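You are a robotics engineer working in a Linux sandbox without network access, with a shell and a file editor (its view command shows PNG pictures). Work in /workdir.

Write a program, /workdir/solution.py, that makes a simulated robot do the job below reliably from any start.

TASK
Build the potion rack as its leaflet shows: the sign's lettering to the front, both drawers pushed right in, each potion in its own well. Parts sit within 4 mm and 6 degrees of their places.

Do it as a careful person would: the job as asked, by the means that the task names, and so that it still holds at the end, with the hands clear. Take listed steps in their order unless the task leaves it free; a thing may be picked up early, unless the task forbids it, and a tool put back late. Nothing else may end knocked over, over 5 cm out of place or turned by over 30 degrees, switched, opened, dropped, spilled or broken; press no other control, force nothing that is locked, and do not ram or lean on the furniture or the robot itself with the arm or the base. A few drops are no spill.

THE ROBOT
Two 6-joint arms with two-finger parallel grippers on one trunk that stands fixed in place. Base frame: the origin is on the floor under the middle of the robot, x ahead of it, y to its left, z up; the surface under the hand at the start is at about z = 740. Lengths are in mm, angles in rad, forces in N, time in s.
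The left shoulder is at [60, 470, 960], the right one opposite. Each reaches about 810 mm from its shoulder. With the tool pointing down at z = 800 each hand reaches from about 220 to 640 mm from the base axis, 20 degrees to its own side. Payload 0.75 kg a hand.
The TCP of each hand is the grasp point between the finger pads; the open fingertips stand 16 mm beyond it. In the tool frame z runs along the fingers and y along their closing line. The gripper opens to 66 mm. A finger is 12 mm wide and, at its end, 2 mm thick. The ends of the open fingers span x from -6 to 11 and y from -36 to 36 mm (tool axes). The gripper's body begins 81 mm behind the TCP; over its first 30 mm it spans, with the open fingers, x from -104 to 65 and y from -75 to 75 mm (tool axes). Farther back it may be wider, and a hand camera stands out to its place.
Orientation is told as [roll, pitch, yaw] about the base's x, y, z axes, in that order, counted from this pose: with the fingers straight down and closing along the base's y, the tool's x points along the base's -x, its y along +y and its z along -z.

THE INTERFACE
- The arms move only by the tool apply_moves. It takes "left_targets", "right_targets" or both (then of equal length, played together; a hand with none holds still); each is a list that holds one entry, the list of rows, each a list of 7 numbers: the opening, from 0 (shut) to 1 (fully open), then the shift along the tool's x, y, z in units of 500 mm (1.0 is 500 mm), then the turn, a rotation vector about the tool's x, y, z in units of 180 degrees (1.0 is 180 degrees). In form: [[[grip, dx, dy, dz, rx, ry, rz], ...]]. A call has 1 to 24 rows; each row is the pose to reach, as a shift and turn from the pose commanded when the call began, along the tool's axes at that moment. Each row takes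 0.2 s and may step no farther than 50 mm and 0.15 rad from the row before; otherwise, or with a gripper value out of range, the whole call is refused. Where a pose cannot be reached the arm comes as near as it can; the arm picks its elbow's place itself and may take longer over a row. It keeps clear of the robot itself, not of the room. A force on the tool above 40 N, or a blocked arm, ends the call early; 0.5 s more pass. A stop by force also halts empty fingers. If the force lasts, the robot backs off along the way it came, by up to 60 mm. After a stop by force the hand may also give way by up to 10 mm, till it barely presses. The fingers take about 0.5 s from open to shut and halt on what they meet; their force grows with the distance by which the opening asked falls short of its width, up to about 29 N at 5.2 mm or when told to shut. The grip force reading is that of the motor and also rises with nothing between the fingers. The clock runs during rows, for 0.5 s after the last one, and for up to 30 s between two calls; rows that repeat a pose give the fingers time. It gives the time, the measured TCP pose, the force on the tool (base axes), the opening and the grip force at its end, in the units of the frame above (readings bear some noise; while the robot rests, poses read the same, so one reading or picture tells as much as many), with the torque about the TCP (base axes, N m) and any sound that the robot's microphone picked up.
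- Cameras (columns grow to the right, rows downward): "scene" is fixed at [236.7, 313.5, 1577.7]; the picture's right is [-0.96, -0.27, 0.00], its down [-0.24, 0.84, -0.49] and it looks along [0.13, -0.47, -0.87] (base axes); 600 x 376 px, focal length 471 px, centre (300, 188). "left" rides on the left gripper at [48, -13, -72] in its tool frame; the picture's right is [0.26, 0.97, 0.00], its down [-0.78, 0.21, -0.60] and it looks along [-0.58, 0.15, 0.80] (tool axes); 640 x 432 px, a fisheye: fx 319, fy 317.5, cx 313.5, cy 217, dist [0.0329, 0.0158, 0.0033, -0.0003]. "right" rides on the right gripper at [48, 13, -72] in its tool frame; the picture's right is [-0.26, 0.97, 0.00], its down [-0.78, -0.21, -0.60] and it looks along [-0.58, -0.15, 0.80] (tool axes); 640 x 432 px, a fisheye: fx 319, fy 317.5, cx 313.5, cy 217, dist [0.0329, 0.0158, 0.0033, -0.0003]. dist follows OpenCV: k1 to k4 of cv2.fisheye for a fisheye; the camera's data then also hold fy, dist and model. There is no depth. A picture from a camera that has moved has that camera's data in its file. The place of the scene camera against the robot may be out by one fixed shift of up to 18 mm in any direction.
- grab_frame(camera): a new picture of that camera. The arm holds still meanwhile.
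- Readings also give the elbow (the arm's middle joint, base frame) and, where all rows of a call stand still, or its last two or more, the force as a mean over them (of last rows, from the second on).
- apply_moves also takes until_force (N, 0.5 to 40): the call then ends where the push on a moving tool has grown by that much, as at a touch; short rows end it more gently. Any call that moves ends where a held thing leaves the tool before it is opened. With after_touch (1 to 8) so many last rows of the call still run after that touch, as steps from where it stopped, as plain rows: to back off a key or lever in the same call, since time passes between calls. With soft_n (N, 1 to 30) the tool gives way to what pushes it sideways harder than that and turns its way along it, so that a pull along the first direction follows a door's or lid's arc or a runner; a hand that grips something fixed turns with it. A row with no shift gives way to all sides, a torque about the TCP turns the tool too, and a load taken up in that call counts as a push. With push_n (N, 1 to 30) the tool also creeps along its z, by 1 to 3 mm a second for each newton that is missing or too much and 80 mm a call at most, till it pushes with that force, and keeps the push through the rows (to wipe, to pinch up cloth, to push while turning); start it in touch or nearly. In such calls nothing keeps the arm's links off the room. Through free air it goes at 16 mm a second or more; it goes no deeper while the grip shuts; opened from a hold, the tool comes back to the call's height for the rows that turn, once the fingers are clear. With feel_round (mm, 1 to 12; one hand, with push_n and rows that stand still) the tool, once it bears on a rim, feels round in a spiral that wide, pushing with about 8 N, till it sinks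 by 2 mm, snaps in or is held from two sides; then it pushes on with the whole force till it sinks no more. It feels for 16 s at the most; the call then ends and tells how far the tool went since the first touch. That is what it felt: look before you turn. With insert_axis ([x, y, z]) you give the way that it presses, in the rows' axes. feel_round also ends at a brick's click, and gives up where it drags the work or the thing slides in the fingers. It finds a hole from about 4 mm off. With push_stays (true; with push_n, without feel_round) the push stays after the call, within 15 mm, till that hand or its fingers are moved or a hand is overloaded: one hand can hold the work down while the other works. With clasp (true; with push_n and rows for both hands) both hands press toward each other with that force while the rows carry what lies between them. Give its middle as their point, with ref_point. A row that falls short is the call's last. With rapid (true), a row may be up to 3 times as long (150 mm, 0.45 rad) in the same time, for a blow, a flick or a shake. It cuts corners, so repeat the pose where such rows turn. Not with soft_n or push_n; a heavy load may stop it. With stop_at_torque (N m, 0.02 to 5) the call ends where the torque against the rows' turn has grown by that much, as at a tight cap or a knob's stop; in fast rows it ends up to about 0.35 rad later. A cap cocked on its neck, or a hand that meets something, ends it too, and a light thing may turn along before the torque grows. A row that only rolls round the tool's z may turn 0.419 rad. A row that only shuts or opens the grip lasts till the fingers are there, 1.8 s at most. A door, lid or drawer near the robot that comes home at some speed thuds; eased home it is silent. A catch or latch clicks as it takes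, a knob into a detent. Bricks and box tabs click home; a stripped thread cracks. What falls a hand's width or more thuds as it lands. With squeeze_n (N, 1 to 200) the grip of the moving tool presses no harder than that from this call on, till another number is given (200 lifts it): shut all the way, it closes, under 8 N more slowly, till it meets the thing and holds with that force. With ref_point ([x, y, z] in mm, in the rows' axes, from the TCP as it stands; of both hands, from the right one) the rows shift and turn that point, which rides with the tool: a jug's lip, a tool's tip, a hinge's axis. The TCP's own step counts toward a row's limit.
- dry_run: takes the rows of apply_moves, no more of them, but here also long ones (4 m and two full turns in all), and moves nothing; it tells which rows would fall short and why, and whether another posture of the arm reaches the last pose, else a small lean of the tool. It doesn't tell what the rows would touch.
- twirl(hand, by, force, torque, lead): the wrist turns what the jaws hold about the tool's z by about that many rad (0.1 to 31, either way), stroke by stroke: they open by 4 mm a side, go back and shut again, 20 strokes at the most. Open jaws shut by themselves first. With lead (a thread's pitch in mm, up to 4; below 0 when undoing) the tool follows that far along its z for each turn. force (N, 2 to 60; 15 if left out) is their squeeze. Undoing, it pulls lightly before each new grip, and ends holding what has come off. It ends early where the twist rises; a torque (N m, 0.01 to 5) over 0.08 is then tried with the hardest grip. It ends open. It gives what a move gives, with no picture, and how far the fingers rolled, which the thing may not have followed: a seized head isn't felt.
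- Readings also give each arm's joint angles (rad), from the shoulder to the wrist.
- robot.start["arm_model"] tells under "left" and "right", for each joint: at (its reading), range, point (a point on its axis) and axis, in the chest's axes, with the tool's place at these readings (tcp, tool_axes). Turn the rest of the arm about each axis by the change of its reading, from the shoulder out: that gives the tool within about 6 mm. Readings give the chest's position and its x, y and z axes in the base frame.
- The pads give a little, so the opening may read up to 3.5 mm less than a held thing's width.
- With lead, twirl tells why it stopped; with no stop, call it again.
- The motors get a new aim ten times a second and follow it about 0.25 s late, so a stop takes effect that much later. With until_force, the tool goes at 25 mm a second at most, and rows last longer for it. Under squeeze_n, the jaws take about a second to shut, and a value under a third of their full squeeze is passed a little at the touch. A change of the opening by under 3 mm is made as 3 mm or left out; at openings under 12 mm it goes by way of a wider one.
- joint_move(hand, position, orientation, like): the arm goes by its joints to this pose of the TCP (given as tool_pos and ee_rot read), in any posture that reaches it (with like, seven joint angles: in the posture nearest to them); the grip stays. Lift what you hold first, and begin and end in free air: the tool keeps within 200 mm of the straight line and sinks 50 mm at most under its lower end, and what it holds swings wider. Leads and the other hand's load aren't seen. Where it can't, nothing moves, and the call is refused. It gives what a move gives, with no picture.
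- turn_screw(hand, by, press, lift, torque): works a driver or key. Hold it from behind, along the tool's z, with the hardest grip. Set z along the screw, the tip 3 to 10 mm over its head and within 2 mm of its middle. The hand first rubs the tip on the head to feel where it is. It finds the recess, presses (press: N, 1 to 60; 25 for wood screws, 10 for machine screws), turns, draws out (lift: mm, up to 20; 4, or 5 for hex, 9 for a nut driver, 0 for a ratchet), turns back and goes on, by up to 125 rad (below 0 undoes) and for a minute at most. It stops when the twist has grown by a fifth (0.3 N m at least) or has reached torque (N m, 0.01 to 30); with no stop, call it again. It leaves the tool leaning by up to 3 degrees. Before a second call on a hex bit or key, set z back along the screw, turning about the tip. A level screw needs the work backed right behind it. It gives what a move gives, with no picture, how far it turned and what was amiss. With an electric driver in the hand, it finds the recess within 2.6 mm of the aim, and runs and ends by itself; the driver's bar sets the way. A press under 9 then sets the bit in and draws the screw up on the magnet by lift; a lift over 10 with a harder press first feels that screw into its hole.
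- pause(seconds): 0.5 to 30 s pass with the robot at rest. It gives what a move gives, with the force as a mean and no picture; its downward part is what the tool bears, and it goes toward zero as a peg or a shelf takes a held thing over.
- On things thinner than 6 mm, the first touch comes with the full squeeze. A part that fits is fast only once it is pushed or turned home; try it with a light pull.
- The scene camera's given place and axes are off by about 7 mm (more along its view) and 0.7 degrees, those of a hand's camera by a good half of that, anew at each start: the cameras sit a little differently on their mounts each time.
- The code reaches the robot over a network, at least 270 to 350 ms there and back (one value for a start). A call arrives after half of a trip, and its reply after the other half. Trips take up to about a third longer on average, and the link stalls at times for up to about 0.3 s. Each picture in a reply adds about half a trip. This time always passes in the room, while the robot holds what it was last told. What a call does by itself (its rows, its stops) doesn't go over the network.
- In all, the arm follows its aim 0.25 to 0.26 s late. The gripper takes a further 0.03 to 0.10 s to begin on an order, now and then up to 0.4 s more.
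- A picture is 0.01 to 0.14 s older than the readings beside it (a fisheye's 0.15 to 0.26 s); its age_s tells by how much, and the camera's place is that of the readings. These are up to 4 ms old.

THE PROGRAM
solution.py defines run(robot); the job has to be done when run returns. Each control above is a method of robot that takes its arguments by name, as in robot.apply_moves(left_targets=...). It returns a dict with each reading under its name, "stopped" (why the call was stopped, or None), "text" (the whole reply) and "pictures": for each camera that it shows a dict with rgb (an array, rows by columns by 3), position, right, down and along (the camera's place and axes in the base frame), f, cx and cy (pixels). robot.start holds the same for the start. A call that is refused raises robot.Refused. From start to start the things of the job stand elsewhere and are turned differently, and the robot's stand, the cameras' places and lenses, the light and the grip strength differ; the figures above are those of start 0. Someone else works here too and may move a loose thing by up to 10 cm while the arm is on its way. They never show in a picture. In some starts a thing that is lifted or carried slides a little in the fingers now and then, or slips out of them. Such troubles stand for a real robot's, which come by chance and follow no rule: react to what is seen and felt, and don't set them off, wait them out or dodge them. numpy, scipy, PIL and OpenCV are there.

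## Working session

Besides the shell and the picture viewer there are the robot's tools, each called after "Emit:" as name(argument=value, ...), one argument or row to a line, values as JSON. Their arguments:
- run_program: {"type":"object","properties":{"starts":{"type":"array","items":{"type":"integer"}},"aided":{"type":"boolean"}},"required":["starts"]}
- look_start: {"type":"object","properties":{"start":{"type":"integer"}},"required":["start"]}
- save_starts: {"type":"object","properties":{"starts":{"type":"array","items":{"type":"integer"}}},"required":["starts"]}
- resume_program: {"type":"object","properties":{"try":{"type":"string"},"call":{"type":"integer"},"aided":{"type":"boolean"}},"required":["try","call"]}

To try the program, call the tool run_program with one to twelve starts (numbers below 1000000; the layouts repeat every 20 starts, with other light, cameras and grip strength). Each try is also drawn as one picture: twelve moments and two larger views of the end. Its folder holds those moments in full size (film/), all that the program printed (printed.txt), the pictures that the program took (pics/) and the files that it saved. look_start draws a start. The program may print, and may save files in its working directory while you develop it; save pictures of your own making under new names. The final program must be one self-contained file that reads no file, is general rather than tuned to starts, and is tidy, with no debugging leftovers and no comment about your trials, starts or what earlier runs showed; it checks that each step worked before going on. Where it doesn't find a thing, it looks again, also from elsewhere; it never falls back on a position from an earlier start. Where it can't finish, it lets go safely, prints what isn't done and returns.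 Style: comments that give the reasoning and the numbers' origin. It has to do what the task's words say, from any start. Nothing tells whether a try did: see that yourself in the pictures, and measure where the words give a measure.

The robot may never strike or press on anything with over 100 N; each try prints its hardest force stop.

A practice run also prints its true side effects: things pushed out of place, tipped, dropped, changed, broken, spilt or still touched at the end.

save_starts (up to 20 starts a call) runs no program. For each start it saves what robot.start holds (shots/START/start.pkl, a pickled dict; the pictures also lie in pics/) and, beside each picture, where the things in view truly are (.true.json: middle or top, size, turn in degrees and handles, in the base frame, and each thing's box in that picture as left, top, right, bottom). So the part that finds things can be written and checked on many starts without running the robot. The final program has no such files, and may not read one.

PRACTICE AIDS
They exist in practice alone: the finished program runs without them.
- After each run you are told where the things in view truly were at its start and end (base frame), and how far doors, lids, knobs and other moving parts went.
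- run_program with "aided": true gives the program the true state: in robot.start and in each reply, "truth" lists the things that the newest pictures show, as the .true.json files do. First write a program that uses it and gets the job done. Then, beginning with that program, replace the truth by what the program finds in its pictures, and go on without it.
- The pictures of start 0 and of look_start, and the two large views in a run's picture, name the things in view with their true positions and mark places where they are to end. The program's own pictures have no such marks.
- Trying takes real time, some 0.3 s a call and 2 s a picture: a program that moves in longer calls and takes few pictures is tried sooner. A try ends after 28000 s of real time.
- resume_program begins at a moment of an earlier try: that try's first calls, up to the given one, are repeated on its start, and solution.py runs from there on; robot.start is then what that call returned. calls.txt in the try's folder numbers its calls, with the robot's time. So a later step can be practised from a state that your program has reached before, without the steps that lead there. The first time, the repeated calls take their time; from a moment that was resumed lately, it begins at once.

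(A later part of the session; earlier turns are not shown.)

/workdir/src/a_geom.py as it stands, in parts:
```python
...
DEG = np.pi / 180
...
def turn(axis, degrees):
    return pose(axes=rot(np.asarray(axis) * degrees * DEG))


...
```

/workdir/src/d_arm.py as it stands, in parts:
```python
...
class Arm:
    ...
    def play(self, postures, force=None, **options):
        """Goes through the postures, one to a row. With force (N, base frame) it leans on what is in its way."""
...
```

```bash
cd /workdir && cat src/k_seat.py; sed -n 1,40p src/a_geom.py; cat tools/build.py
```

```text
from j_find import *

# ----------------------------------------------------------------------------
# Feeling a part into its place
# ----------------------------------------------------------------------------


class Seating:
    """One attempt along one way. command is the displacement that the arm is told, which a touch keeps it from."""

    PUSH = 2.5  # N: enough to stay in touch, too little to twist a part in the fingers
    DRAG = 4.0  # N: above the friction of that push, well under the 10 N that shift the board

    def __init__(self, bench, arm, place, way):
        self.bench, self.arm, self.part, self.place, self.way = bench, arm, arm.held, place, way
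        self.command = way.entry.copy()

    def tool(self, displacement):
        return self.place.pose @ self.way.displaced(displacement) @ inv(self.part.local)

    @property
    def displacement(self):
        return self.way.displacement(inv(self.place.pose) @ self.part.pose)

    def depth(self, displacement):
        return (displacement - self.way.entry)[:3] @ self.way.inward

    def lean(self, command, push=PUSH, rows=2):
        commands = np.linspace(self.command, command, rows + 1)[1:]
        self.arm.play([self.arm.error.joints_for(self.tool(step)) for step in commands],
                      force=push and push * self.way.inward)
        self.command = command

    def land(self):
        for mm in 20, 6:
            self.arm.move(self.tool(self.way.before(mm)), 10)
            sight(self.bench, self.arm, self.part)
            if has_slid(self.arm):
                raise Mishap(f"the {self.part.name} has slid in the fingers")
        self.arm.settle(self.tool(self.way.before(5)), 0.9, 0.4, 3)
        self.arm.play(self.arm.line(self.tool(self.way.entry), 2))
        self.lean(self.way.entry)

    def sweep(self, direction, goal, deep_enough):
        """Drags the part until it is there, has dropped in or is blocked, and then eases off to a light lean."""
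        inward, most = self.way.inward, 2 + self.DRAG * self.arm.give(direction)
        while True:
            now = self.displacement
            lead = (self.command - now)[:3] @ direction
            step = inward * max(self.depth(now) - self.depth(self.command), 0)
            if self.depth(now) > deep_enough or now[:3] @ direction > goal or lead > most:
                self.command = self.command + np.concatenate([step - direction * max(lead - most / 3, 0), np.zeros(3)])
                return
            self.lean(self.command + np.concatenate([step + direction * np.clip(most / 4, 1, 2), np.zeros(3)]))

    def swing_in(self, depth):
        """With the pivot hanging this deep, draws the part to the end of its slot and straightens it there."""
        way = self.way
        self.command = self.displacement
        self.command[2] = way.entry[2] - depth
        while (self.command - self.displacement)[:3] @ way.swing < 2.5 and self.displacement[:3] @ way.swing < 3:
            self.lean(self.command + np.concatenate([1.5 * way.swing, np.zeros(3)]), None)
        self.lean(np.concatenate([self.command[:3], way.end[3:]]), None, rows=8)

    def sink(self, push, rocking=np.zeros(6)):
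        """Follows the part in. The command is never more than 4 mm ahead, or the part would turn in the fingers."""
        way = self.way
        while True:
            before = self.depth(self.displacement)
            rest = max(self.depth(way.end) - before - 4, 0)
            self.lean(way.end + rocking - np.concatenate([way.inward * rest, np.zeros(3)]), push)
            if rest == 0 or self.depth(self.displacement) < before + 1:
                return

    def press_home(self):
        """Straightens the part while it still leans on the walls, then pushes, and rocks it if it binds."""
        way = self.way
        self.lean(np.concatenate([self.command[:3], way.end[3:]]), rows=5)
        self.sink(self.PUSH)
        # Along the view, the pictures can be out by 3 mm. So a part that won't budge is given ever more, up to
        # where it is still safe to let go; a view from the side then tells whether it sits.
        for push, near_enough in (3, 1.5), (5, 2.5), (8, 3.5), (None, 4.5):
            sight(self.bench, self.arm, self.part)
            left = way.end - self.displacement
            if left[:3] @ way.inward < near_enough and np.abs(left[3:5]).max() < 4:
                return True
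            twisted = apart(self.arm.grasp.tool, inv(self.part.local))[1] > 10
            if not push or twisted or self.depth(self.displacement) < 2:
                return False
            for across in np.delete(np.eye(3), np.abs(way.inward).argmax(), axis=0):
                for sign in 1, -1, 0:
                    self.sink(push, sign * np.concatenate([2 * across, 1.5 * across]))

    def back_out(self):
        now, self.arm.trim[:] = self.displacement, 0
        self.arm.move(self.tool(now - np.concatenate([self.way.inward * (self.depth(now) + 18), np.zeros(3)])), 6)

    def run(self):
        self.land()
        # The arm's give makes the first touch read 2 mm deep. Any more means that the part is held higher than seen.
        excess = np.clip(self.depth(self.displacement) - 2, 0, 3)
        for direction, goal, deep_enough in self.way.sweeps:
            self.sweep(direction, goal, deep_enough + excess)
        self.lean(self.command)
        sight(self.bench, self.arm, self.part)
        if self.depth(self.displacement) > 3:
            if self.way.swing is not None:
                self.swing_in(5.5 + excess / 2)
            if self.press_home():
                self.lean(self.displacement, 1)
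                return True
        self.back_out()
        return False


def seat(bench, part, hold, place):
    """Fits the held part in and lets go. The retries take turns among the ways that need the same posture."""
    arm = hold.arm
    part.relabel(inv(hold.twin))
    arm.grasp = Grasp(hold.twin @ hold.grasp.tool, hold.grasp.width, hold.grasp.flaw, hold.grasp.seating_flaw)
    ways = [hold.way] + [way for way in place.ways
                         if way is not hold.way and np.linalg.norm((way.entry - hold.way.entry)[3:]) < 7]
    travel(bench, arm, Seating(bench, arm, place, hold.way).tool(hold.way.before(20)))
    for way in itertools.islice(itertools.cycle(ways), 4):
        if Seating(bench, arm, place, way).run():
            let_go(arm)
            # Its place guides it sideways. How deep it has gone and how it leans is for the picture to tell.
            guide = np.where(np.abs(way.inward), 2, place.play[:3] / 2 + 0.2)
            part.put(place.pose @ shift(*way.end[:3]), None, spread(guide, (1.5, 1.5, 0.5 if way.inward[2] else 1.5)))
            sight(bench, arm, part)
            return
    part.failures.update([(arm, hold.grasp), (arm, hold.way)])
    raise Mishap(f"the {place.title} didn't go in")


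def push_drawer(bench, drawer, place):
    """Pushes a drawer that stands in its bay right in, with the shut fingertips on its knob."""
    knob, options, obstacles = apply(place.pose, (-42.5, 0, 18)), [], bench.obstacles(drawer)
    way_left = max((inv(drawer.pose) @ place.pose)[0, 3], 0)
    for arm, tilt, yaw, flip in itertools.product(bench.arms, (20, 32, 45), (-40, -20, 0, 20, 40), (0, 180)):
        tool = shift(*knob) @ turn(EZ, yaw) @ turn(EY, -tilt) @ pose(axes=FINGERS_DOWN) @ turn(EZ, flip)
        corner = np.array([4.4 + 5 * np.sign(tool[0, 0]), 0, 16])  # the one of the fingertips' corners that leads
        tools = np.array([shift(-back) @ tool @ shift(*-corner) for back in (-2, way_left / 2, way_left + 12)])
        flaw = posture_flaw(arm, tools).max() + abs(yaw) / 50 + apart(arm.hand.pose, tool)[0] / 200
        if flaw < np.inf:
            flaw += crowding(arm, 0, tools, obstacles) + crowding(arm, PEEP, tools[2:], obstacles)
            options.append((flaw, arm, tools))
    flaw, arm, tools = cheapest(options, (np.inf, None, None))
    if flaw == np.inf:
        raise Mishap(f"no hand can reach the {place.title}'s knob")
    park(bench, bench.other(arm))
    arm.opening = PEEP
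    travel(bench, arm, tools[2])
    sight(bench, arm, drawer)
    arm.grip(0)
    arm.settle(drawer.pose @ shift(-7) @ inv(place.pose) @ tools[0])
    postures = arm.line(tools[0], 3)
    arm.play(postures)
    arm.play(postures[-1:] * 2, force=3 * place.pose[:3, 0])
    drawer.lay(place.pose, 3, 1)
    arm.move(shift(-30) @ tools[0], 10)
    arm.grip(PEEP)
    sight(bench, arm, drawer)
import collections
import functools
import itertools

import cv2
import numpy as np
from scipy.ndimage import gaussian_filter
from scipy.spatial.transform import Rotation

# ----------------------------------------------------------------------------
# Poses (4 x 4 matrices, mm) and the arms' kinematics
# ----------------------------------------------------------------------------

DEG = np.pi / 180
EX, EY, EZ = np.eye(3)
RANDOM = np.random.default_rng(0)
FINGERS_DOWN = np.diag([-1.0, 1.0, -1.0])  # the tool's axes at roll = pitch = yaw = 0


def rot(vector):
    return cv2.Rodrigues(np.asarray(vector, float))[0]


def rotvec(matrix):
    return Rotation.from_matrix(matrix).as_rotvec()


def pose(at=(0, 0, 0), axes=None):
    result = np.eye(4)
    result[:3, 3] = at
    if axes is not None:
        result[:3, :3] = axes
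    return result


def shift(x=0.0, y=0.0, z=0.0):
    return pose((x, y, z))


def turn(axis, degrees):
import sys,glob,re,os
os.chdir('/workdir')
files=sorted(glob.glob('src/[a-y]_*.py'))
out=''
for f in files:
    t=open(f).read()
    t=re.sub(r'^from [a-y]_\w+ import \*\n+','',t,flags=re.M)
    out+=('\n\n' if out else '')+t
for name in sys.argv[1:]:
    out+='\n\n'+re.sub(r'^from [a-y]_\w+ import \*\n+','',open(f'exp/{name}.py').read(),flags=re.M)
open('solution.py','w').write(out)
compile(out,'solution.py','exec');print(len(out.splitlines()),'lines')
```

```bash
cd /workdir && head -12 tmp/solution_043.py; sed -n 1,226p src/j_find.py
```

```text
import collections
import functools
import itertools

import cv2
import numpy as np
from scipy.ndimage import gaussian_filter
from scipy.spatial.transform import Rotation

# ----------------------------------------------------------------------------
# Poses (4 x 4 matrices, mm) and the arms' kinematics
# ----------------------------------------------------------------------------
from i_act import *

# ----------------------------------------------------------------------------
# Finding things that may be anywhere
# ----------------------------------------------------------------------------

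BEARINGS = unit(RANDOM.normal(size=(400, 3)))


@functools.lru_cache(None)
def skin_of(name):
    """Points spread evenly over a shape, their normals and materials, and the area that each shows to each bearing."""
    shape, found = SHAPES[name], []
    for eye in shape.middle + 2000 * BEARINGS[:100]:
        rays = unit(shape.middle + RANDOM.uniform(-1, 1, (80, 3)) * shape.radius - eye)
        depth, solid, normal = shape.cast(eye, rays)
        hit = depth < np.inf
        found.append(np.column_stack([eye + rays[hit] * depth[hit, None], normal[hit], shape.materials[solid[hit]]]))
    found = RANDOM.permutation(np.vstack(found))[:200]
    points, normals = found[:, :3], found[:, 3:6]
    free = np.array([shape.cast(point + 0.1 * normal, BEARINGS)[0] == np.inf for point, normal in zip(points, normals)])
    area = np.maximum(normals @ BEARINGS.T, 0) * free
    return points, normals, found[:, 6].astype(int), (area / (area.mean(1, keepdims=True) + 0.03)).T


def within(area, points):
    return ((points > area[0]) & (points < area[1])).all(-1)


def density(tone, mean, deviation):
    """A normal density over the tones, bar a constant. Whole faces vary less than their rims, hence the 0.7."""
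    return np.exp(-0.5 * (((tone - mean) / (0.7 * deviation)) ** 2).sum(-1)) / (0.7 * deviation).prod(-1)


class Clues:
    """What the colours of one picture, at half its size, tell about things that aren't known yet.

    A pixel speaks for a material as far as its colour is likelier for that than for what else could be
    there: the known thing at that pixel, or whatever is common in the picture.
    """

    def __init__(self, view, known):
        self.view, coarse = view, view.rgb[::2, ::2]
        self.width, self.pixels = coarse.shape[1], 2.0 * np.indices(coarse.shape[:2])[::-1].reshape(2, -1).T
        self.rays, self.tone = view.rays(self.pixels), tones(coarse).reshape(-1, 3) - view.cast
        self.densities = np.array([[density(self.tone, mean, deviation * slack)
                                    for mean, deviation in zip(means, TONE_SPREAD)]
                                   for means, slack in zip(TONES, TONE_SLACK)], np.float32)
        cell = TONE_SPREAD[0] / 2
        bins = tuple(((self.tone - self.tone.min(0)) / cell).astype(int).T)
        counts = np.zeros(np.max(bins, 1) + 1)
        np.add.at(counts, bins, 1)
        self.common = (gaussian_filter(counts, 1)[bins] / len(self.tone) + 1e-5) * (2 * np.pi) ** 1.5 / cell.prod()
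        self.otherwise, self.depth = self.common.copy(), np.full(len(self.tone), np.inf)
        self.explain(known)

    def explain(self, bodies):
        depth, _, material, upward, _ = self.view.render(bodies, self.pixels)
        nearer = depth < self.depth
        self.depth[nearer] = depth[nearer]
        self.otherwise[nearer] = (self.common + density(self.tone, *expected_tones(material, upward)))[nearer] / 2

    def promising_rays(self, name, area, count):
        eye, rays = self.view.camera.pose[:3, 3], self.rays
        ground = eye + rays * (BOARD_LEVEL - eye[2]) / np.minimum(rays[:, 2:], -0.01)
        odds = self.densities[np.unique(SHAPES[name].materials)].max((0, 1)) / self.otherwise
        counted = self.view.shows(self.pixels) & within(area, ground[:, :2])
        promise = np.log(np.maximum(odds, 1)) ** 3 * counted + 1e-12
        return rays[RANDOM.choice(len(promise), count, p=promise / promise.sum())]

    def rate(self, name, axes, origins):
        """The evidence that the thing would account for in each pose, weighted by its share of the picture."""
        points, normals, materials, areas = skin_of(name)
        eye = self.view.camera.pose
        sight = points @ (eye[:3, :3].T @ axes).transpose(0, 2, 1) + apply(inv(eye), origins)[:, None]
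        distance, pixels = np.linalg.norm(sight, axis=2), self.view.project(sight)
        shown = self.view.shows(pixels)
        index = (pixels * shown[..., None] / 2 + 0.5).astype(int) @ (1, self.width)
        shown &= distance < self.depth[index] + 10
        bearing = (((eye[:3, 3] - origins)[:, None] @ axes)[:, 0] - SHAPES[name].middle) @ BEARINGS.T
        odds = self.densities[materials, (axes[:, 2] @ normals.T < 0.7).astype(int), index] / self.otherwise[index]
        return (areas[bearing.argmax(1)] * shown * np.log(0.05 + odds) / distance).sum(1)


class Search:
    """Finds parts in a few pictures: their colours suggest poses, and their edges decide among them.

    A guess is a row of: resting face, x and y of the middle, yaw, two angles of lean, and a height over the surface.
    """

    def __init__(self, views, board, things):
        self.views, self.things = views, [board, *things]
        self.ground = Body("ground", board.pose, SHAPES["ground"])
        self.clues = [Clues(view, [self.ground, *self.things]) for view in views]
        # On a 5 mm grid: the heights of all that a part could rest on, and those of the broad surfaces alone.
        grid = np.stack([*np.mgrid[0:800:5, -700:700:5], np.full((160, 280), BOARD_LEVEL - 9)], -1).reshape(-1, 3)
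        eye, heights = np.array([400, 0, 1e4]), grid[:, 2]
        for body in self.things:
            reach = body.shape.cast(apply(inv(body.pose), eye), unit(grid - eye) @ body.pose[:3, :3])[0]
            heights = np.maximum(heights, eye[2] + reach * unit(grid - eye)[:, 2])
        self.tops = cv2.dilate(heights.reshape(160, 280), np.ones((3, 3)))
        self.levels = cv2.dilate(cv2.erode(heights.reshape(160, 280), np.ones((7, 7))), np.ones((9, 9)))

    def _poses(self, name, rests, guesses, perched):
        """A perched part rests on the highest thing under any of it, others on the broad surface under their middle."""
        def cells(points):
            return tuple(np.moveaxis(np.clip((points + (0, 700)) / 5 + 0.5, 0, (159, 279)).astype(int), -1, 0))

        shape = SHAPES[name]
        axes = Rotation.from_euler("zxy", guesses[:, 3:6]).as_matrix() @ rests[guesses[:, 0].astype(int)]
        if perched:
            skin = (skin_of(name)[0][:100] - shape.middle) @ axes.transpose(0, 2, 1)
            heights = (self.tops[cells(guesses[:, None, 1:3] + skin[..., :2])] - skin[..., 2]).max(1) + guesses[:, 6]
        else:
            lowest = (axes[:, 2] @ (shape.corners - shape.middle).T).min(1)
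            heights = self.levels[cells(guesses[:, 1:3])] - lowest + np.abs(guesses[:, 6])
        return axes, np.column_stack([guesses[:, 1:3], heights]) - axes @ shape.middle

    def _first_guesses(self, name, area, rests, lean, perched, clues, count=1000):
        """Each one puts some point of the thing on some promising pixel."""
        rays, eye = clues.promising_rays(name, area, count), clues.view.camera.pose[:3, 3]
        guesses = np.column_stack([RANDOM.integers(len(rests), size=count), np.zeros((count, 2)),
                                   RANDOM.uniform(-np.pi, np.pi, count),
                                   RANDOM.normal(0, (DEG, DEG, 0.6), (count, 3)) * lean])
        points = RANDOM.choice(skin_of(name)[0], count)[..., None]
        for _ in range(3):
            axes, origins = self._poses(name, rests, guesses, perched)
            at = origins + (axes @ points)[..., 0]
            guesses[:, 1:3] += (eye + rays * (at[:, 2:] - eye[2]) / np.minimum(rays[:, 2:], -0.2) - at)[:, :2]
        return guesses

    def _rate(self, name, area, rests, guesses, perched):
        axes, origins = self._poses(name, rests, guesses, perched)
        evidence = sum(clues.rate(name, axes, origins) for clues in self.clues)
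        return np.where(within(area, guesses[:, 1:3]), evidence, -np.inf)

    def suggestions(self, name, area, rests, lean, perched):
        """Breeds poses that cover the pixels which speak for the thing. Gives the best few that differ."""
        shape, rests = SHAPES[name], np.array(rests)[:, :3, :3]
        guesses = np.vstack([self._first_guesses(name, area, rests, lean, perched, clues)
                             for clues in self.clues for _ in rests])
        for scale in 1, 0.7, 0.5, 0.3, 0.2, 0.1, 0:
            values = np.concatenate([self._rate(name, area, rests, guesses[k:k + 500], perched)
                                     for k in range(0, len(guesses), 500)])
            order = np.argsort(-values)
            niches = np.round(guesses[order, :4] / (1, 15 + shape.radius / 2, 15 + shape.radius / 2, 0.8))
            best = order[np.sort(np.unique(niches, axis=0, return_index=True)[1])[:int(15 + 45 * scale)]]
            strides = 0, shape.radius / 6, shape.radius / 6, 0.25, lean * DEG / 2, lean * DEG / 2, lean / 3
            steps = RANDOM.normal(0, strides, (25, len(best), 7)) * scale
            guesses = (guesses[best] + steps * (np.arange(25) > 0)[:, None, None]).reshape(-1, 7)
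        kept = []
        for axes, origin, value in zip(*self._poses(name, rests, guesses[:len(best)], perched), values[best]):
            where = pose(origin, axes)
            if value > 0 and not any(alike(name, where, other) for other in kept) and not self._clashes(name, where):
                kept.append(where)
        return [(where, min(lean / 2, 6)) for where in kept[:8]]

    def _clashes(self, name, where):
        """Whether it cuts into a known thing or coincides with one. Slots, holes and wells are only drawn on."""
        shape = SHAPES[name]
        sunk = {"plinth": 15, {"tread": "side", "potion": "tread"}.get(name.split()[-1]): 8}
        return any(gap(shape, where, body.shape, body.pose) < -sunk.get(body.name, 3.5)
                   or np.linalg.norm(apply(where, shape.middle) - apply(body.pose, body.shape.middle)) < 6
                   for body in [self.ground, *self.things])

    def find(self, part, poses):
        """Fits these poses, each given with its lean, and puts the part at the best one that the pictures bear out."""
        found, last = [], part.pose
        for where, lean in poses:
            level = inv(where) @ shift(*apply(where, part.shape.middle))
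            part.put(where, None, spread((5, 5, 0.7 + lean / 2), (0.7 + lean, 0.7 + lean, 9), level))
            fit = Fit(self.views, [*self.things, part], [part]).run()
            count, share = fit.support(part)
            # A right pose has three quarters of its edge points or more, a wrong one seldom half.
            if count >= 25 and share > 0.65 and not self._clashes(part.name, part.pose):
                found.append((count * (share - 0.55), part.pose, fit.doubt_of(part)))
            fit.restore(fit.priors)
        part.local = last
        if found:
            _, where, doubt = best_rated(found)
            part.lay(where, 1, 1)
            part.doubt = part.doubt + doubt
            self.things.append(part)
            for clues in self.clues:
                clues.explain([part])
        return bool(found)


def alike(name, a, b):
    middle = SHAPES[name].middle
    turned = min(apart(a @ twin, b)[1] for twin in symmetries_of(name))
    return np.linalg.norm(apply(a, middle) - apply(b, middle)) < 8 and turned < 15


def guess_plinth(view):
    """The plinth is redder than the board round it, in any light. Slides its outline over a plan view in 5 mm cells."""
    cells = np.stack([*np.mgrid[200:800:5, -450:450:5], np.full((120, 180), BOARD_LEVEL + PLINTH_TOP)], -1)
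    pixels = view.pixels(cells)
    tone, shown = tones(view.sample(pixels) ** (1 / GAMMA)), view.shows(pixels)
    # Neither the black fingers nor the white leaflet have a say.
    shown &= tone[..., 0] > np.percentile(tone[shown][:, 0], 75) - 0.7
    shown &= tone[..., 1] > np.median(tone[shown][:, 1]) - 0.1
    redness = tone[..., 1] - tone[..., 2]
    redness = np.clip(redness - np.median(redness[shown]), -0.15, 0.3) * shown
    guesses = []
    for yaw in range(-45, 46, 3):
        around = np.stack([*np.mgrid[-170:171:5, -170:171:5], np.zeros((69, 69))], -1) @ rot(EZ * yaw * DEG)
        outside = (np.abs(around) - SHAPES["plinth"].high)[..., :2].max(-1) - 0.1
        zones = np.float32([outside < 0, (outside > 0) & (outside < 30)])
        (inner, n), (outer, m) = ([cv2.filter2D(np.float32(image), -1, zone, borderType=cv2.BORDER_CONSTANT)
                                   for image in (redness, shown)] for zone in zones)
        score = (inner / (n + 1) - outer / (m + 1)) * np.sqrt(np.abs(n * m) / (n + m + 1))
        guesses.append((score.max(), shift(*cells.reshape(-1, 3)[score.argmax(), :2], BOARD_LEVEL) @ turn(EZ, yaw)))
    return best_rated(guesses)[1]


def see_plinth(arm, view):
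    """The plinth's pose by this hand's readings, which may be tilted by their error; None if it isn't in view."""
    guess, doubt = guess_plinth(view), spread((6, 6, 14), (4, 4, 3))
    for stray in np.zeros(6), *RANDOM.multivariate_normal(np.zeros(6), doubt, 5):
        plinth = Body("plinth", guess @ from_twist(stray), SHAPES["plinth"], doubt=doubt)
        board = Body("board", np.eye(4), SHAPES["board"], plinth)
        count, share = Fit([view], [plinth, board, *arm.bodies], [plinth, board]).run(balance=True).support(plinth)
        if count > 60 and share > 0.85:
            return plinth.pose
    return None
```

```bash
cd /workdir && cat > tmp/e16g.py <<'EOF'
s=open('src/a_geom.py').read()
doc='''"""Builds the potion rack in the order of its leaflet.

The arms' readings are out by millimetres and degrees, and the parts have 0.4 mm of play. So the program keeps
a model of the kit and fits its edges to the hand cameras' pictures, with the plinth as the anchor. That tells
both where the parts are and where the hands truly are. Each part is taken, passed to the other hand or set down
if no one grasp will do, felt into its opening with a tilt and a light drag, and measured afterwards. Whatever
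doesn't go as planned is a Mishap: the program then looks at what is held and what lies where, and plans anew.

Lengths are in mm and forces in N. Angles are in rad, unless they are called degrees or go through turn() or DEG.
"""

'''
open('src/a_geom.py','w').write(doc+s)
EOF
./py tmp/e16g.py; sed -n 50,165p src/a_geom.py; ./py tools/build.py dev; rm -rf tmp/src_ctx16b; cp -r src tmp/src_ctx16b
```

```text
def turn(axis, degrees):
    return pose(axes=rot(np.asarray(axis) * degrees * DEG))


def inv(a):
    return pose(-a[:3, :3].T @ a[:3, 3], a[:3, :3].T)


def apply(a, points):
    return np.asarray(points) @ a[:3, :3].T + a[:3, 3]


def from_twist(twist):
    """The pose of a shift (mm) and a rotation vector (rad)."""
    return pose(twist[:3], rot(twist[3:]))


def to_twist(a):
    return np.concatenate([a[:3, 3], rotvec(a[:3, :3])])


def twist_map(frame):
    """Turns a small twist in a frame's axes into the same motion in the axes in which the frame is given."""
    axes = frame[:3, :3]
    return np.block([[axes, np.cross(frame[:3, 3], axes.T).T], [0 * axes, axes]])


def apart(a, b):
    """Distance (mm) and angle (degrees) between two poses."""
    twist = to_twist(inv(a) @ b)
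    return np.linalg.norm(twist[:3]), np.linalg.norm(twist[3:]) / DEG


def between(a, b, share):
    """The pose that share of the way along the straight line from a to b."""
    return a @ from_twist(to_twist(inv(a) @ b) * share)


def unit(vectors):
    return vectors / (np.linalg.norm(vectors, axis=-1, keepdims=True) + 1e-12)


def cheapest(options, default=None):
    """Of options that begin with their flaw, the one with the least."""
    return min(options, key=lambda option: option[0], default=default)


def best_rated(options):
    """Of options that begin with their merit, the one with the most."""
    return max(options, key=lambda option: option[0])


def squared_up(axes):
    """The rotation nearest to a matrix of rounded axes."""
    left, _, right = np.linalg.svd(axes)
    return left @ right


# Link lengths as they follow from the joints' points in robot.start["arm_model"].
UPPER_ARM, UPPER_ARM_KINK = np.hypot(300, 60), np.arctan2(60, 300)
FOREARM, HAND = 300.0, 199.8


class Kinematics:
    """Waist, shoulder, elbow, forearm roll, wrist pitch and wrist roll of one arm."""

    def __init__(self, model, chest):
        self.shoulder = np.asarray(chest, float) + model["point"][1]
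        self.hand_sign = np.sign(model["axis"][0][2])  # the left arm is the right one's mirror image
        self.limits = np.delete(np.array(model["range"]), 2, axis=0)  # the third joint is a dummy

    def frames(self, q):
        """The joints' points and axes (6 x 3 each) and the tool's pose."""
        sign = self.hand_sign
        waist = rot(EZ * sign * q[0])
        elbow = self.shoulder + waist @ rot(EY * (q[1] + UPPER_ARM_KINK)) @ EZ * UPPER_ARM
        forearm = waist @ rot(EY * (q[1] + q[2]))
        wrist = elbow + forearm[:, 2] * FOREARM
        rolled = forearm @ rot(EZ * sign * q[3])
        tool = rolled @ rot(EY * q[4]) @ rot(EZ * sign * q[5])
        points = np.array([self.shoulder, self.shoulder, elbow, wrist, wrist, wrist])
        axes = np.array([EZ * sign, waist[:, 1], waist[:, 1], forearm[:, 2] * sign, rolled[:, 1], tool[:, 2] * sign])
        return points, axes, pose(wrist + tool[:, 2] * HAND, tool)

    def tool(self, q):
        return self.frames(q)[2]

    def jacobian(self, q):
        """The tool's twist, in its own axes, for each joint's turn."""
        points, axes, tool = self.frames(q)
        return np.hstack([np.cross(axes, tool[:3, 3] - points) @ tool[:3, :3], axes @ tool[:3, :3]]).T

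    def stretch(self, tools):
        """How far the wrist is from the shoulder; the straight arm gives 606 mm."""
        return np.linalg.norm(tools[..., :3, 3] - HAND * tools[..., :3, 2] - self.shoulder, axis=-1)

    def joints(self, tools):
        """The elbow-up joint angles for one pose or a stack of poses."""
        wrist = tools[..., :3, 3] - HAND * tools[..., :3, 2] - self.shoulder
        heading = np.arctan2(wrist[..., 1], wrist[..., 0])
        cosine = ((wrist ** 2).sum(-1) - UPPER_ARM ** 2 - FOREARM ** 2) / (2 * UPPER_ARM * FOREARM)
        bend = np.arccos(np.clip(cosine, -1, 1))
        lean = (np.arctan2(np.hypot(wrist[..., 0], wrist[..., 1]), wrist[..., 2])
                - np.arctan2(FOREARM * np.sin(bend), UPPER_ARM + FOREARM * np.cos(bend)))
        (ch, sh), (cp, sp) = ((np.cos(angle), np.sin(angle)) for angle in (heading, lean + bend))
        forearm_axes = np.stack([ch * cp, sh * cp, -sp, -sh, ch, 0 * ch, ch * sp, sh * sp, cp], -1)
        hand = forearm_axes.reshape(*heading.shape, 3, 3) @ tools[..., :3, :3]
        sign = self.hand_sign
        return np.stack([sign * heading, lean - UPPER_ARM_KINK, bend + UPPER_ARM_KINK,
                         sign * np.arctan2(hand[..., 1, 2], hand[..., 0, 2]),
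                         np.arccos(np.clip(hand[..., 2, 2], -1, 1)),
                         sign * np.arctan2(hand[..., 2, 1], -hand[..., 2, 0])], -1)
3074 lines
```

Emit:
run_program(
  starts=[546,547,548,550,551,552,553,554,555,556],
  aided=true,
)

```text
start 546: the program ran to its end; ended at 1062 s after 537 calls; force stops 0; side effects: none; picture: runs/059_start546/film.png
truly, at the start (base frame, mm): stepped side middle [618.0, 276.0, 831.0], turned 0.0 degrees; bottle tread middle [478.0, 245.0, 756.0], turned -90.0 degrees; herb drawer middle [522.0, -151.0, 766.0], turned -80.0 degrees; stepped side middle [558.0, 264.0, 831.0], turned -180.0 degrees; bottle tread middle [397.0, 217.0, 756.0], turned 98.0 degrees; herb drawer middle [522.0, -248.0, 766.0], turned -105.0 degrees; drawer divider middle [588.0, 168.0, 773.0], turned -90.0 degrees; potions sign middle [621.0, -202.0, 769.0], turned -90.0 degrees; red potion middle [428.0, -227.0, 774.0], turned -90.0 degrees; yellow potion middle [411.0, -115.0, 774.0], turned 18.0 degrees; blue potion middle [418.0, -268.0, 774.0], turned -179.0 degrees; green potion middle [403.0, -171.0, 774.0], turned -90.0 degrees; potion rack plinth middle [528.0, 20.0, 764.0], turned -90.0 degrees; potion rack board middle [503.0, 20.0, 750.0], turned -90.0 degrees
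truly, at the end (base frame, mm): stepped side middle [534.0, -46.0, 837.0], turned -90.0 degrees; bottle tread middle [499.0, 20.0, 812.0], turned -90.0 degrees; herb drawer middle [508.0, -12.0, 786.0], turned -90.0 degrees; stepped side middle [534.0, 86.0, 837.0], turned -90.0 degrees; bottle tread middle [543.0, 20.0, 854.0], turned -90.0 degrees; herb drawer middle [508.0, 52.0, 786.0], turned -90.0 degrees; drawer divider middle [516.0, 20.0, 780.0], turned -90.0 degrees; potions sign middle [578.0, 20.0, 919.0], turned -90.0 degrees; red potion middle [499.0, 48.0, 835.0], turned 163.0 degrees; yellow potion middle [499.0, -8.0, 835.0], turned 46.0 degrees; blue potion middle [543.0, 48.0, 877.0], turned 96.0 degrees; green potion middle [543.0, -8.0, 877.0], turned -97.0 degrees; tea towel middle [648.0, -453.0, 760.0], its own corners [[641.0, -586.0, 741.0], [707.0, -471.0, 742.0], [591.0, -348.0, 741.0], [620.0, -538.0, 759.0]], 23% lying open
[535] the rack is built
[537] real 940 s

start 547: the program ran to its end; ended at 1053 s after 534 calls; force stops 0; side effects: none; picture: runs/059_start547/film.png
truly, at the start (base frame, mm): stepped side middle [518.0, 276.0, 831.0], turned 0.0 degrees; bottle tread middle [378.0, 245.0, 756.0], turned -90.0 degrees; herb drawer middle [422.0, -151.0, 766.0], turned -80.0 degrees; stepped side middle [458.0, 264.0, 831.0], turned -180.0 degrees; bottle tread middle [300.0, 245.0, 756.0], turned -90.0 degrees; herb drawer middle [422.0, -248.0, 766.0], turned -105.0 degrees; drawer divider middle [488.0, 168.0, 773.0], turned -90.0 degrees; potions sign middle [521.0, -202.0, 769.0], turned -90.0 degrees; red potion middle [328.0, -227.0, 774.0], turned -90.0 degrees; yellow potion middle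 [328.0, -115.0, 774.0], turned -90.0 degrees; blue potion middle [303.0, -283.0, 774.0], turned -90.0 degrees; green potion middle [303.0, -171.0, 774.0], turned -90.0 degrees; potion rack plinth middle [428.0, 20.0, 764.0], turned -90.0 degrees; potion rack board middle [403.0, 20.0, 750.0], turned -90.0 degrees; potion rack leaflet middle [687.0, -77.0, 873.0], turned -84.0 degrees
truly, at the end (base frame, mm): stepped side middle [435.0, -45.0, 837.0], turned -90.0 degrees; bottle tread middle [401.0, 21.0, 812.0], turned -90.0 degrees; herb drawer middle [409.0, 54.0, 786.0], turned -90.0 degrees; stepped side middle [435.0, 87.0, 837.0], turned -90.0 degrees; bottle tread middle [444.0, 20.0, 854.0], turned 90.0 degrees; herb drawer middle [409.0, -12.0, 786.0], turned -90.0 degrees; drawer divider middle [416.0, 21.0, 780.0], turned -90.0 degrees; potions sign middle [479.0, 20.0, 919.0], turned -90.0 degrees; red potion middle [401.0, 49.0, 835.0], turned 164.0 degrees; yellow potion middle [401.0, -7.0, 835.0], turned -28.0 degrees; blue potion middle [444.0, 48.0, 877.0], turned 166.0 degrees; green potion middle [444.0, -8.0, 877.0], turned -169.0 degrees; tea towel middle [548.0, -453.0, 760.0], its own corners [[541.0, -585.0, 741.0], [608.0, -471.0, 742.0], [491.0, -348.0, 741.0], [521.0, -537.0, 759.0]], 23% lying open
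[106] the divider has slid in the fingers
[230]     seating sign -> False [-3.6 -1.9 22.1  0.1  0.  -0.4]
[232] the sign has slid in the fingers
[532] the rack is built
[534] real 967 s

start 548: the program ran to its end; ended at 705 s after 289 calls; force stops 0; side effects: none; picture: runs/059_start548/film.png
truly, at the start (base frame, mm): stepped side middle [568.0, 126.0, 831.0], turned 0.0 degrees; bottle tread middle [428.0, 95.0, 756.0], turned -90.0 degrees; herb drawer middle [472.0, -301.0, 766.0], turned -80.0 degrees; stepped side middle [508.0, 114.0, 831.0], turned -180.0 degrees; bottle tread middle [317.0, 101.0, 756.0], turned -98.0 degrees; herb drawer middle [472.0, -398.0, 766.0], turned -105.0 degrees; drawer divider middle [538.0, 18.0, 773.0], turned -90.0 degrees; potions sign middle [571.0, -352.0, 769.0], turned -90.0 degrees; red potion middle [378.0, -377.0, 774.0], turned -90.0 degrees; yellow potion middle [397.0, -289.0, 774.0], turned 88.0 degrees; blue potion middle [353.0, -433.0, 774.0], turned -90.0 degrees; green potion middle [353.0, -321.0, 774.0], turned -90.0 degrees; potion rack plinth middle [478.0, -130.0, 764.0], turned -90.0 degrees; potion rack board middle [453.0, -130.0, 750.0], turned -90.0 degrees
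truly, at the end (base frame, mm): stepped side middle [478.0, -561.0, 745.0], turned 151.0 degrees; bottle tread middle [428.0, 95.0, 756.0], turned -90.0 degrees; herb drawer middle [472.0, -301.0, 766.0], turned -80.0 degrees; stepped side middle [484.0, -197.0, 837.0], turned -90.0 degrees; bottle tread middle [330.0, 74.0, 756.0], turned -96.0 degrees; herb drawer middle [472.0, -398.0, 766.0], turned -105.0 degrees; drawer divider middle [465.0, -131.0, 780.0], turned -90.0 degrees; potions sign middle [571.0, -352.0, 769.0], turned -90.0 degrees; red potion middle [378.0, -377.0, 774.0], turned -90.0 degrees; yellow potion middle [397.0, -289.0, 774.0], turned 88.0 degrees; blue potion middle [353.0, -433.0, 774.0], turned -90.0 degrees; green potion middle [353.0, -321.0, 774.0], turned -90.0 degrees; potion rack plinth middle [478.0, -130.0, 764.0], turned -90.0 degrees; potion rack board middle [453.0, -130.0, 750.0], turned -90.0 degrees; potion rack leaflet middle [781.0, -122.0, 873.0], turned -89.0 degrees
[206]     seating lower tread -> False [-0.6 -1.7 27.8 -5.8 -0.4 -0.6]
[208] the tread has slid in the fingers
[216] the side isn't where it was
[243] the right arm doesn't reach
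[244] the left arm doesn't reach
[245] the left arm doesn't reach
[246] the left arm doesn't reach
[247] the left arm doesn't reach
[248] the left arm doesn't reach
[249] the left arm doesn't reach
[250] the left arm doesn't reach
[251] the left arm doesn't reach
[252] the left arm doesn't reach
[253] the left arm doesn't reach
[254] the left arm doesn't reach
[255] the left arm doesn't reach
[256] the left arm doesn't reach
[257] the left arm doesn't reach
[258] the left arm doesn't reach
[259] the left arm doesn't reach
[260] the left arm doesn't reach
[261] the left arm doesn't reach
[262] the left arm doesn't reach
[263] the left arm doesn't reach
[264] the left arm doesn't reach
[265] the left arm doesn't reach
[266] the left arm doesn't reach
[267] the left arm doesn't reach
[268] the left arm doesn't reach
[269] the left arm doesn't reach
[270] the left arm doesn't reach
[271] the left arm doesn't reach
[272] the left arm doesn't reach
[273] the left arm doesn't reach
[274] the left arm doesn't reach
[275] the left arm doesn't reach
[276] the left arm doesn't reach
[277] the left arm doesn't reach
[278] the left arm doesn't reach
[278] giving up: too many tries
[278] not in place: left side
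[278] not in place: lower tread
[278] not in place: upper tread
[278] not in place: sign
[278] not in place: left drawer
[278] not in place: right drawer
[278] not in place: blue potion
[278] not in place: green potion
[278] not in place: red potion
[278] not in place: yellow potion
[279] the left arm doesn't reach
[279] REFUSED joint_move it found no way there; nothing moved
[279] no free path for the left arm
[280] REFUSED joint_move it found no way there; nothing moved
[282] the right arm doesn't reach
[285] the right arm doesn't reach
[287] the right arm doesn't reach
[287] real 853 s

start 550: the program ran to its end; ended at 1296 s after 640 calls; force stops 0; side effects: none; picture: runs/059_start550/film.png
truly, at the start (base frame, mm): stepped side middle [568.0, 176.0, 831.0], turned 0.0 degrees; bottle tread middle [432.0, 170.0, 756.0], turned 83.0 degrees; herb drawer middle [472.0, -251.0, 766.0], turned -80.0 degrees; stepped side middle [508.0, 164.0, 831.0], turned -180.0 degrees; bottle tread middle [318.0, 74.0, 756.0], turned 88.0 degrees; herb drawer middle [472.0, -348.0, 766.0], turned -105.0 degrees; drawer divider middle [538.0, 68.0, 773.0], turned -90.0 degrees; potions sign middle [571.0, -302.0, 769.0], turned -90.0 degrees; red potion middle [391.0, -321.0, 774.0], turned 156.0 degrees; yellow potion middle [378.0, -215.0, 774.0], turned -90.0 degrees; blue potion middle [367.0, -390.0, 774.0], turned -157.0 degrees; green potion middle [353.0, -271.0, 774.0], turned -90.0 degrees; potion rack plinth middle [478.0, -80.0, 764.0], turned -90.0 degrees; potion rack board middle [453.0, -80.0, 750.0], turned -90.0 degrees
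truly, at the end (base frame, mm): stepped side middle [482.0, -147.0, 837.0], turned -90.0 degrees; bottle tread middle [491.0, -81.0, 854.0], turned 90.0 degrees; herb drawer middle [456.0, -49.0, 786.0], turned -90.0 degrees; stepped side middle [482.0, -15.0, 837.0], turned -90.0 degrees; bottle tread middle [447.0, -82.0, 812.0], turned 90.0 degrees; herb drawer middle [456.0, -114.0, 786.0], turned -90.0 degrees; drawer divider middle [464.0, -81.0, 780.0], turned 90.0 degrees; potions sign middle [526.0, -81.0, 919.0], turned -90.0 degrees; red potion middle [447.0, -54.0, 835.0], turned -36.0 degrees; yellow potion middle [447.0, -110.0, 835.0], turned 128.0 degrees; blue potion middle [491.0, -54.0, 877.0], turned 72.0 degrees; green potion middle [492.0, -110.0, 877.0], turned 71.0 degrees; tea towel middle [598.0, -553.0, 760.0], its own corners [[591.0, -686.0, 741.0], [657.0, -571.0, 742.0], [541.0, -448.0, 741.0], [570.0, -638.0, 759.0]], 23% lying open
[191] the tread has slid in the fingers
[230] the left arm has stopped in row 14 (left hand): the held thing left the tool; the commanded pose is now the measured one
[231] the tread has slipped out
[352]     seating sign -> False [ 2.   4.3 32.1 -2.5  0.2 -0.5]
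[354] the sign has slid in the fingers
[393] the right arm has stopped in row 7 (right hand): the held thing left the tool; the commanded pose is now the measured one
[394] the drawer has slipped out
[638] the rack is built
[640] real 1141 s

start 551: the program ran to its end; ended at 979 s after 501 calls; force stops 0; side effects: none; picture: runs/059_start551/film.png
truly, at the start (base frame, mm): stepped side middle [518.0, 226.0, 831.0], turned 0.0 degrees; bottle tread middle [376.0, 207.0, 756.0], turned 81.0 degrees; herb drawer middle [422.0, -201.0, 766.0], turned -80.0 degrees; stepped side middle [458.0, 214.0, 831.0], turned -180.0 degrees; bottle tread middle [300.0, 195.0, 756.0], turned -90.0 degrees; herb drawer middle [422.0, -298.0, 766.0], turned -105.0 degrees; drawer divider middle [488.0, 118.0, 773.0], turned -90.0 degrees; potions sign middle [521.0, -252.0, 769.0], turned -90.0 degrees; red potion middle [330.0, -289.0, 774.0], turned -102.0 degrees; yellow potion middle [328.0, -165.0, 774.0], turned -90.0 degrees; blue potion middle [303.0, -333.0, 774.0], turned -90.0 degrees; green potion middle [317.0, -210.0, 774.0], turned 57.0 degrees; potion rack plinth middle [428.0, -30.0, 764.0], turned -90.0 degrees; potion rack board middle [403.0, -30.0, 750.0], turned -90.0 degrees; potion rack leaflet middle [700.0, 53.0, 873.0], turned -90.0 degrees
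truly, at the end (base frame, mm): stepped side middle [433.0, -97.0, 837.0], turned -90.0 degrees; bottle tread middle [443.0, -31.0, 854.0], turned -90.0 degrees; herb drawer middle [408.0, 2.0, 786.0], turned -90.0 degrees; stepped side middle [433.0, 35.0, 837.0], turned -90.0 degrees; bottle tread middle [398.0, -31.0, 812.0], turned 90.0 degrees; herb drawer middle [408.0, -63.0, 786.0], turned -90.0 degrees; drawer divider middle [415.0, -31.0, 780.0], turned -90.0 degrees; potions sign middle [477.0, -30.0, 919.0], turned -90.0 degrees; red potion middle [398.0, -3.0, 835.0], turned 56.0 degrees; yellow potion middle [398.0, -60.0, 835.0], turned 125.0 degrees; blue potion middle [443.0, -3.0, 877.0], turned -174.0 degrees; green potion middle [443.0, -59.0, 877.0], turned -22.0 degrees; tea towel middle [548.0, -503.0, 760.0], its own corners [[542.0, -635.0, 741.0], [608.0, -521.0, 742.0], [491.0, -398.0, 741.0], [521.0, -587.0, 759.0]], 23% lying open
[499] the rack is built
[501] real 896 s

start 552: the program ran to its end; ended at 1092 s after 567 calls; force stops 0; side effects: none; picture: runs/059_start552/film.png
truly, at the start (base frame, mm): stepped side middle [518.0, 176.0, 831.0], turned 0.0 degrees; bottle tread middle [396.0, 115.0, 756.0], turned -104.0 degrees; herb drawer middle [422.0, -251.0, 766.0], turned -80.0 degrees; stepped side middle [458.0, 164.0, 831.0], turned -180.0 degrees; bottle tread middle [302.0, 164.0, 756.0], turned 76.0 degrees; herb drawer middle [422.0, -348.0, 766.0], turned -105.0 degrees; drawer divider middle [488.0, 68.0, 773.0], turned -90.0 degrees; potions sign middle [521.0, -302.0, 769.0], turned -90.0 degrees; red potion middle [328.0, -327.0, 774.0], turned -90.0 degrees; yellow potion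 middle [328.0, -215.0, 774.0], turned -90.0 degrees; blue potion middle [303.0, -383.0, 774.0], turned -90.0 degrees; green potion middle [303.0, -271.0, 774.0], turned -90.0 degrees; potion rack plinth middle [428.0, -80.0, 764.0], turned -90.0 degrees; potion rack board middle [403.0, -80.0, 750.0], turned -90.0 degrees; potion rack leaflet middle [717.0, 28.0, 873.0], turned -98.0 degrees
truly, at the end (base frame, mm): stepped side middle [435.0, -147.0, 837.0], turned -90.0 degrees; bottle tread middle [400.0, -81.0, 812.0], turned -90.0 degrees; herb drawer middle [408.0, -49.0, 786.0], turned -90.0 degrees; stepped side middle [435.0, -15.0, 837.0], turned -90.0 degrees; bottle tread middle [444.0, -81.0, 854.0], turned -90.0 degrees; herb drawer middle [409.0, -113.0, 786.0], turned -90.0 degrees; drawer divider middle [416.0, -81.0, 780.0], turned 90.0 degrees; potions sign middle [479.0, -81.0, 919.0], turned -90.0 degrees; red potion middle [400.0, -53.0, 835.0], turned 65.0 degrees; yellow potion middle [400.0, -109.0, 835.0], turned 119.0 degrees; blue potion middle [444.0, -53.0, 877.0], turned 133.0 degrees; green potion middle [444.0, -109.0, 877.0], turned 23.0 degrees; tea towel middle [548.0, -553.0, 760.0], its own corners [[541.0, -686.0, 741.0], [607.0, -571.0, 742.0], [491.0, -448.0, 741.0], [520.0, -638.0, 759.0]], 23% lying open
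[39]     seating left side -> False [ 4.2 -0.2 27.   6.5 -2.8 -1.4]
[41] the side has slid in the fingers
[176]     seating divider -> False [  5.7   7.3  30.2  -3.6 -10.1  -0.1]
[293] the sign has slid in the fingers
[565] the rack is built
[567] real 1003 s

start 553: the program ran to its end; ended at 1041 s after 531 calls; force stops 0; side effects: none; picture: runs/059_start553/film.png
truly, at the start (base frame, mm): stepped side middle [518.0, 326.0, 831.0], turned 0.0 degrees; bottle tread middle [378.0, 295.0, 756.0], turned -90.0 degrees; herb drawer middle [422.0, -101.0, 766.0], turned -80.0 degrees; stepped side middle [458.0, 314.0, 831.0], turned -180.0 degrees; bottle tread middle [311.0, 315.0, 756.0], turned -93.0 degrees; herb drawer middle [422.0, -198.0, 766.0], turned -105.0 degrees; drawer divider middle [488.0, 218.0, 773.0], turned -90.0 degrees; potions sign middle [521.0, -152.0, 769.0], turned -90.0 degrees; red potion middle [328.0, -177.0, 774.0], turned -90.0 degrees; yellow potion middle [328.0, -65.0, 774.0], turned -90.0 degrees; blue potion middle [285.0, -247.0, 774.0], turned -62.0 degrees; green potion middle [303.0, -121.0, 774.0], turned -90.0 degrees; potion rack plinth middle [428.0, 70.0, 764.0], turned -90.0 degrees; potion rack board middle [403.0, 70.0, 750.0], turned -90.0 degrees
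truly, at the end (base frame, mm): stepped side middle [434.0, 4.0, 837.0], turned -90.0 degrees; bottle tread middle [399.0, 71.0, 812.0], turned 90.0 degrees; herb drawer middle [408.0, 38.0, 786.0], turned -90.0 degrees; stepped side middle [435.0, 137.0, 837.0], turned -90.0 degrees; bottle tread middle [443.0, 71.0, 854.0], turned 90.0 degrees; herb drawer middle [409.0, 103.0, 786.0], turned -90.0 degrees; drawer divider middle [416.0, 71.0, 780.0], turned -90.0 degrees; potions sign middle [478.0, 70.0, 919.0], turned -90.0 degrees; red potion middle [399.0, 98.0, 835.0], turned 163.0 degrees; yellow potion middle [399.0, 42.0, 835.0], turned -85.0 degrees; blue potion middle [444.0, 99.0, 877.0], turned 163.0 degrees; green potion middle [443.0, 42.0, 877.0], turned -59.0 degrees; tea towel middle [548.0, -403.0, 760.0], its own corners [[541.0, -535.0, 741.0], [607.0, -421.0, 742.0], [491.0, -298.0, 741.0], [521.0, -487.0, 759.0]], 23% lying open
[528] the rack is built
[531] real 933 s

start 554: the program ran to its end; ended at 983 s after 516 calls; force stops 0; side effects: none; picture: runs/059_start554/film.png
truly, at the start (base frame, mm): stepped side middle [568.0, 176.0, 831.0], turned 0.0 degrees; bottle tread middle [428.0, 145.0, 756.0], turned -90.0 degrees; herb drawer middle [472.0, -251.0, 766.0], turned -80.0 degrees; stepped side middle [508.0, 164.0, 831.0], turned -180.0 degrees; bottle tread middle [315.0, 65.0, 756.0], turned -104.0 degrees; herb drawer middle [472.0, -348.0, 766.0], turned -105.0 degrees; drawer divider middle [538.0, 68.0, 773.0], turned -90.0 degrees; potions sign middle [571.0, -302.0, 769.0], turned -90.0 degrees; red potion middle [396.0, -316.0, 774.0], turned 97.0 degrees; yellow potion middle [395.0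, -209.0, 774.0], turned -94.0 degrees; blue potion middle [372.0, -403.0, 774.0], turned -118.0 degrees; green potion middle [355.0, -260.0, 774.0], turned 77.0 degrees; potion rack plinth middle [478.0, -80.0, 764.0], turned -90.0 degrees; potion rack board middle [453.0, -80.0, 750.0], turned -90.0 degrees
truly, at the end (base frame, mm): stepped side middle [485.0, -146.0, 837.0], turned -90.0 degrees; bottle tread middle [494.0, -80.0, 854.0], turned -90.0 degrees; herb drawer middle [459.0, -113.0, 786.0], turned -90.0 degrees; stepped side middle [485.0, -14.0, 837.0], turned -90.0 degrees; bottle tread middle [450.0, -79.0, 812.0], turned -90.0 degrees; herb drawer middle [458.0, -48.0, 786.0], turned -90.0 degrees; drawer divider middle [466.0, -80.0, 780.0], turned 90.0 degrees; potions sign middle [529.0, -80.0, 919.0], turned -90.0 degrees; red potion middle [451.0, -52.0, 835.0], turned -100.0 degrees; yellow potion middle [451.0, -107.0, 835.0], turned 141.0 degrees; blue potion middle [495.0, -52.0, 877.0], turned 9.0 degrees; green potion middle [495.0, -108.0, 877.0], turned 163.0 degrees; tea towel middle [598.0, -553.0, 760.0], its own corners [[592.0, -685.0, 741.0], [658.0, -571.0, 742.0], [541.0, -448.0, 741.0], [571.0, -637.0, 759.0]], 23% lying open
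[514] the rack is built
[516] real 908 s

start 555: the program ran to its end; ended at 1118 s after 539 calls; force stops 0; side effects: none; picture: runs/059_start555/film.png
truly, at the start (base frame, mm): stepped side middle [518.0, 176.0, 831.0], turned 0.0 degrees; bottle tread middle [378.0, 145.0, 756.0], turned -90.0 degrees; herb drawer middle [422.0, -251.0, 766.0], turned -80.0 degrees; stepped side middle [458.0, 164.0, 831.0], turned -180.0 degrees; bottle tread middle [300.0, 145.0, 756.0], turned -90.0 degrees; herb drawer middle [422.0, -348.0, 766.0], turned -105.0 degrees; drawer divider middle [488.0, 68.0, 773.0], turned -90.0 degrees; potions sign middle [521.0, -302.0, 769.0], turned -90.0 degrees; red potion middle [328.0, -327.0, 774.0], turned -90.0 degrees; yellow potion middle [328.0, -215.0, 774.0], turned -90.0 degrees; blue potion middle [303.0, -383.0, 774.0], turned -90.0 degrees; green potion middle [283.0, -268.0, 774.0], turned -62.0 degrees; potion rack plinth middle [428.0, -80.0, 764.0], turned -90.0 degrees; potion rack board middle [403.0, -80.0, 750.0], turned -90.0 degrees; potion rack leaflet middle [704.0, 29.0, 873.0], turned -91.0 degrees
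truly, at the end (base frame, mm): stepped side middle [434.0, -147.0, 837.0], turned -90.0 degrees; bottle tread middle [443.0, -81.0, 854.0], turned 90.0 degrees; herb drawer middle [408.0, -114.0, 786.0], turned -90.0 degrees; stepped side middle [434.0, -15.0, 837.0], turned -90.0 degrees; bottle tread middle [399.0, -81.0, 812.0], turned 90.0 degrees; herb drawer middle [408.0, -49.0, 786.0], turned -90.0 degrees; drawer divider middle [416.0, -81.0, 780.0], turned 90.0 degrees; potions sign middle [478.0, -81.0, 919.0], turned -90.0 degrees; red potion middle [399.0, -53.0, 835.0], turned 64.0 degrees; yellow potion middle [399.0, -109.0, 835.0], turned -10.0 degrees; blue potion middle [444.0, -53.0, 877.0], turned 133.0 degrees; green potion middle [443.0, -109.0, 877.0], turned 73.0 degrees; tea towel middle [548.0, -553.0, 760.0], its own corners [[541.0, -686.0, 741.0], [607.0, -571.0, 742.0], [491.0, -448.0, 741.0], [520.0, -638.0, 759.0]], 23% lying open
[235]     seating upper tread -> False [-1.1 -3.4 26.1  0.1 -2.2 -0. ]
[266] the sign isn't where it was
[537] the rack is built
[539] real 1010 s

start 556: the program ran to its end; ended at 987 s after 509 calls; force stops 0; side effects: none; picture: runs/059_start556/film.png
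truly, at the start (base frame, mm): stepped side middle [518.0, 226.0, 831.0], turned 0.0 degrees; bottle tread middle [387.0, 238.0, 756.0], turned 71.0 degrees; herb drawer middle [422.0, -201.0, 766.0], turned -80.0 degrees; stepped side middle [458.0, 214.0, 831.0], turned -180.0 degrees; bottle tread middle [300.0, 195.0, 756.0], turned -90.0 degrees; herb drawer middle [414.0, -299.0, 766.0], turned -160.0 degrees; drawer divider middle [488.0, 118.0, 773.0], turned -90.0 degrees; potions sign middle [521.0, -252.0, 769.0], turned -90.0 degrees; red potion middle [326.0, -295.0, 774.0], turned -94.0 degrees; yellow potion middle [332.0, -152.0, 774.0], turned 13.0 degrees; blue potion middle [303.0, -333.0, 774.0], turned -90.0 degrees; green potion middle [292.0, -218.0, 774.0], turned 24.0 degrees; potion rack plinth middle [428.0, -30.0, 764.0], turned -90.0 degrees; potion rack board middle [403.0, -30.0, 750.0], turned -90.0 degrees; potion rack leaflet middle [704.0, -139.0, 873.0], turned -92.0 degrees
truly, at the end (base frame, mm): stepped side middle [435.0, -97.0, 837.0], turned -90.0 degrees; bottle tread middle [444.0, -31.0, 854.0], turned -90.0 degrees; herb drawer middle [409.0, -63.0, 786.0], turned -90.0 degrees; stepped side middle [435.0, 35.0, 837.0], turned -90.0 degrees; bottle tread middle [399.0, -31.0, 812.0], turned 90.0 degrees; herb drawer middle [409.0, 2.0, 786.0], turned -90.0 degrees; drawer divider middle [416.0, -31.0, 780.0], turned -90.0 degrees; potions sign middle [478.0, -31.0, 919.0], turned -90.0 degrees; red potion middle [399.0, -3.0, 835.0], turned 59.0 degrees; yellow potion middle [400.0, -60.0, 835.0], turned 85.0 degrees; blue potion middle [444.0, -2.0, 877.0], turned 146.0 degrees; green potion middle [444.0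, -59.0, 877.0], turned -110.0 degrees; tea towel middle [548.0, -503.0, 760.0], its own corners [[541.0, -636.0, 741.0], [607.0, -521.0, 742.0], [491.0, -398.0, 741.0], [520.0, -588.0, 759.0]], 23% lying open
[473] the yellow potion has slid in the fingers
[507] the rack is built
[509] real 932 s
```

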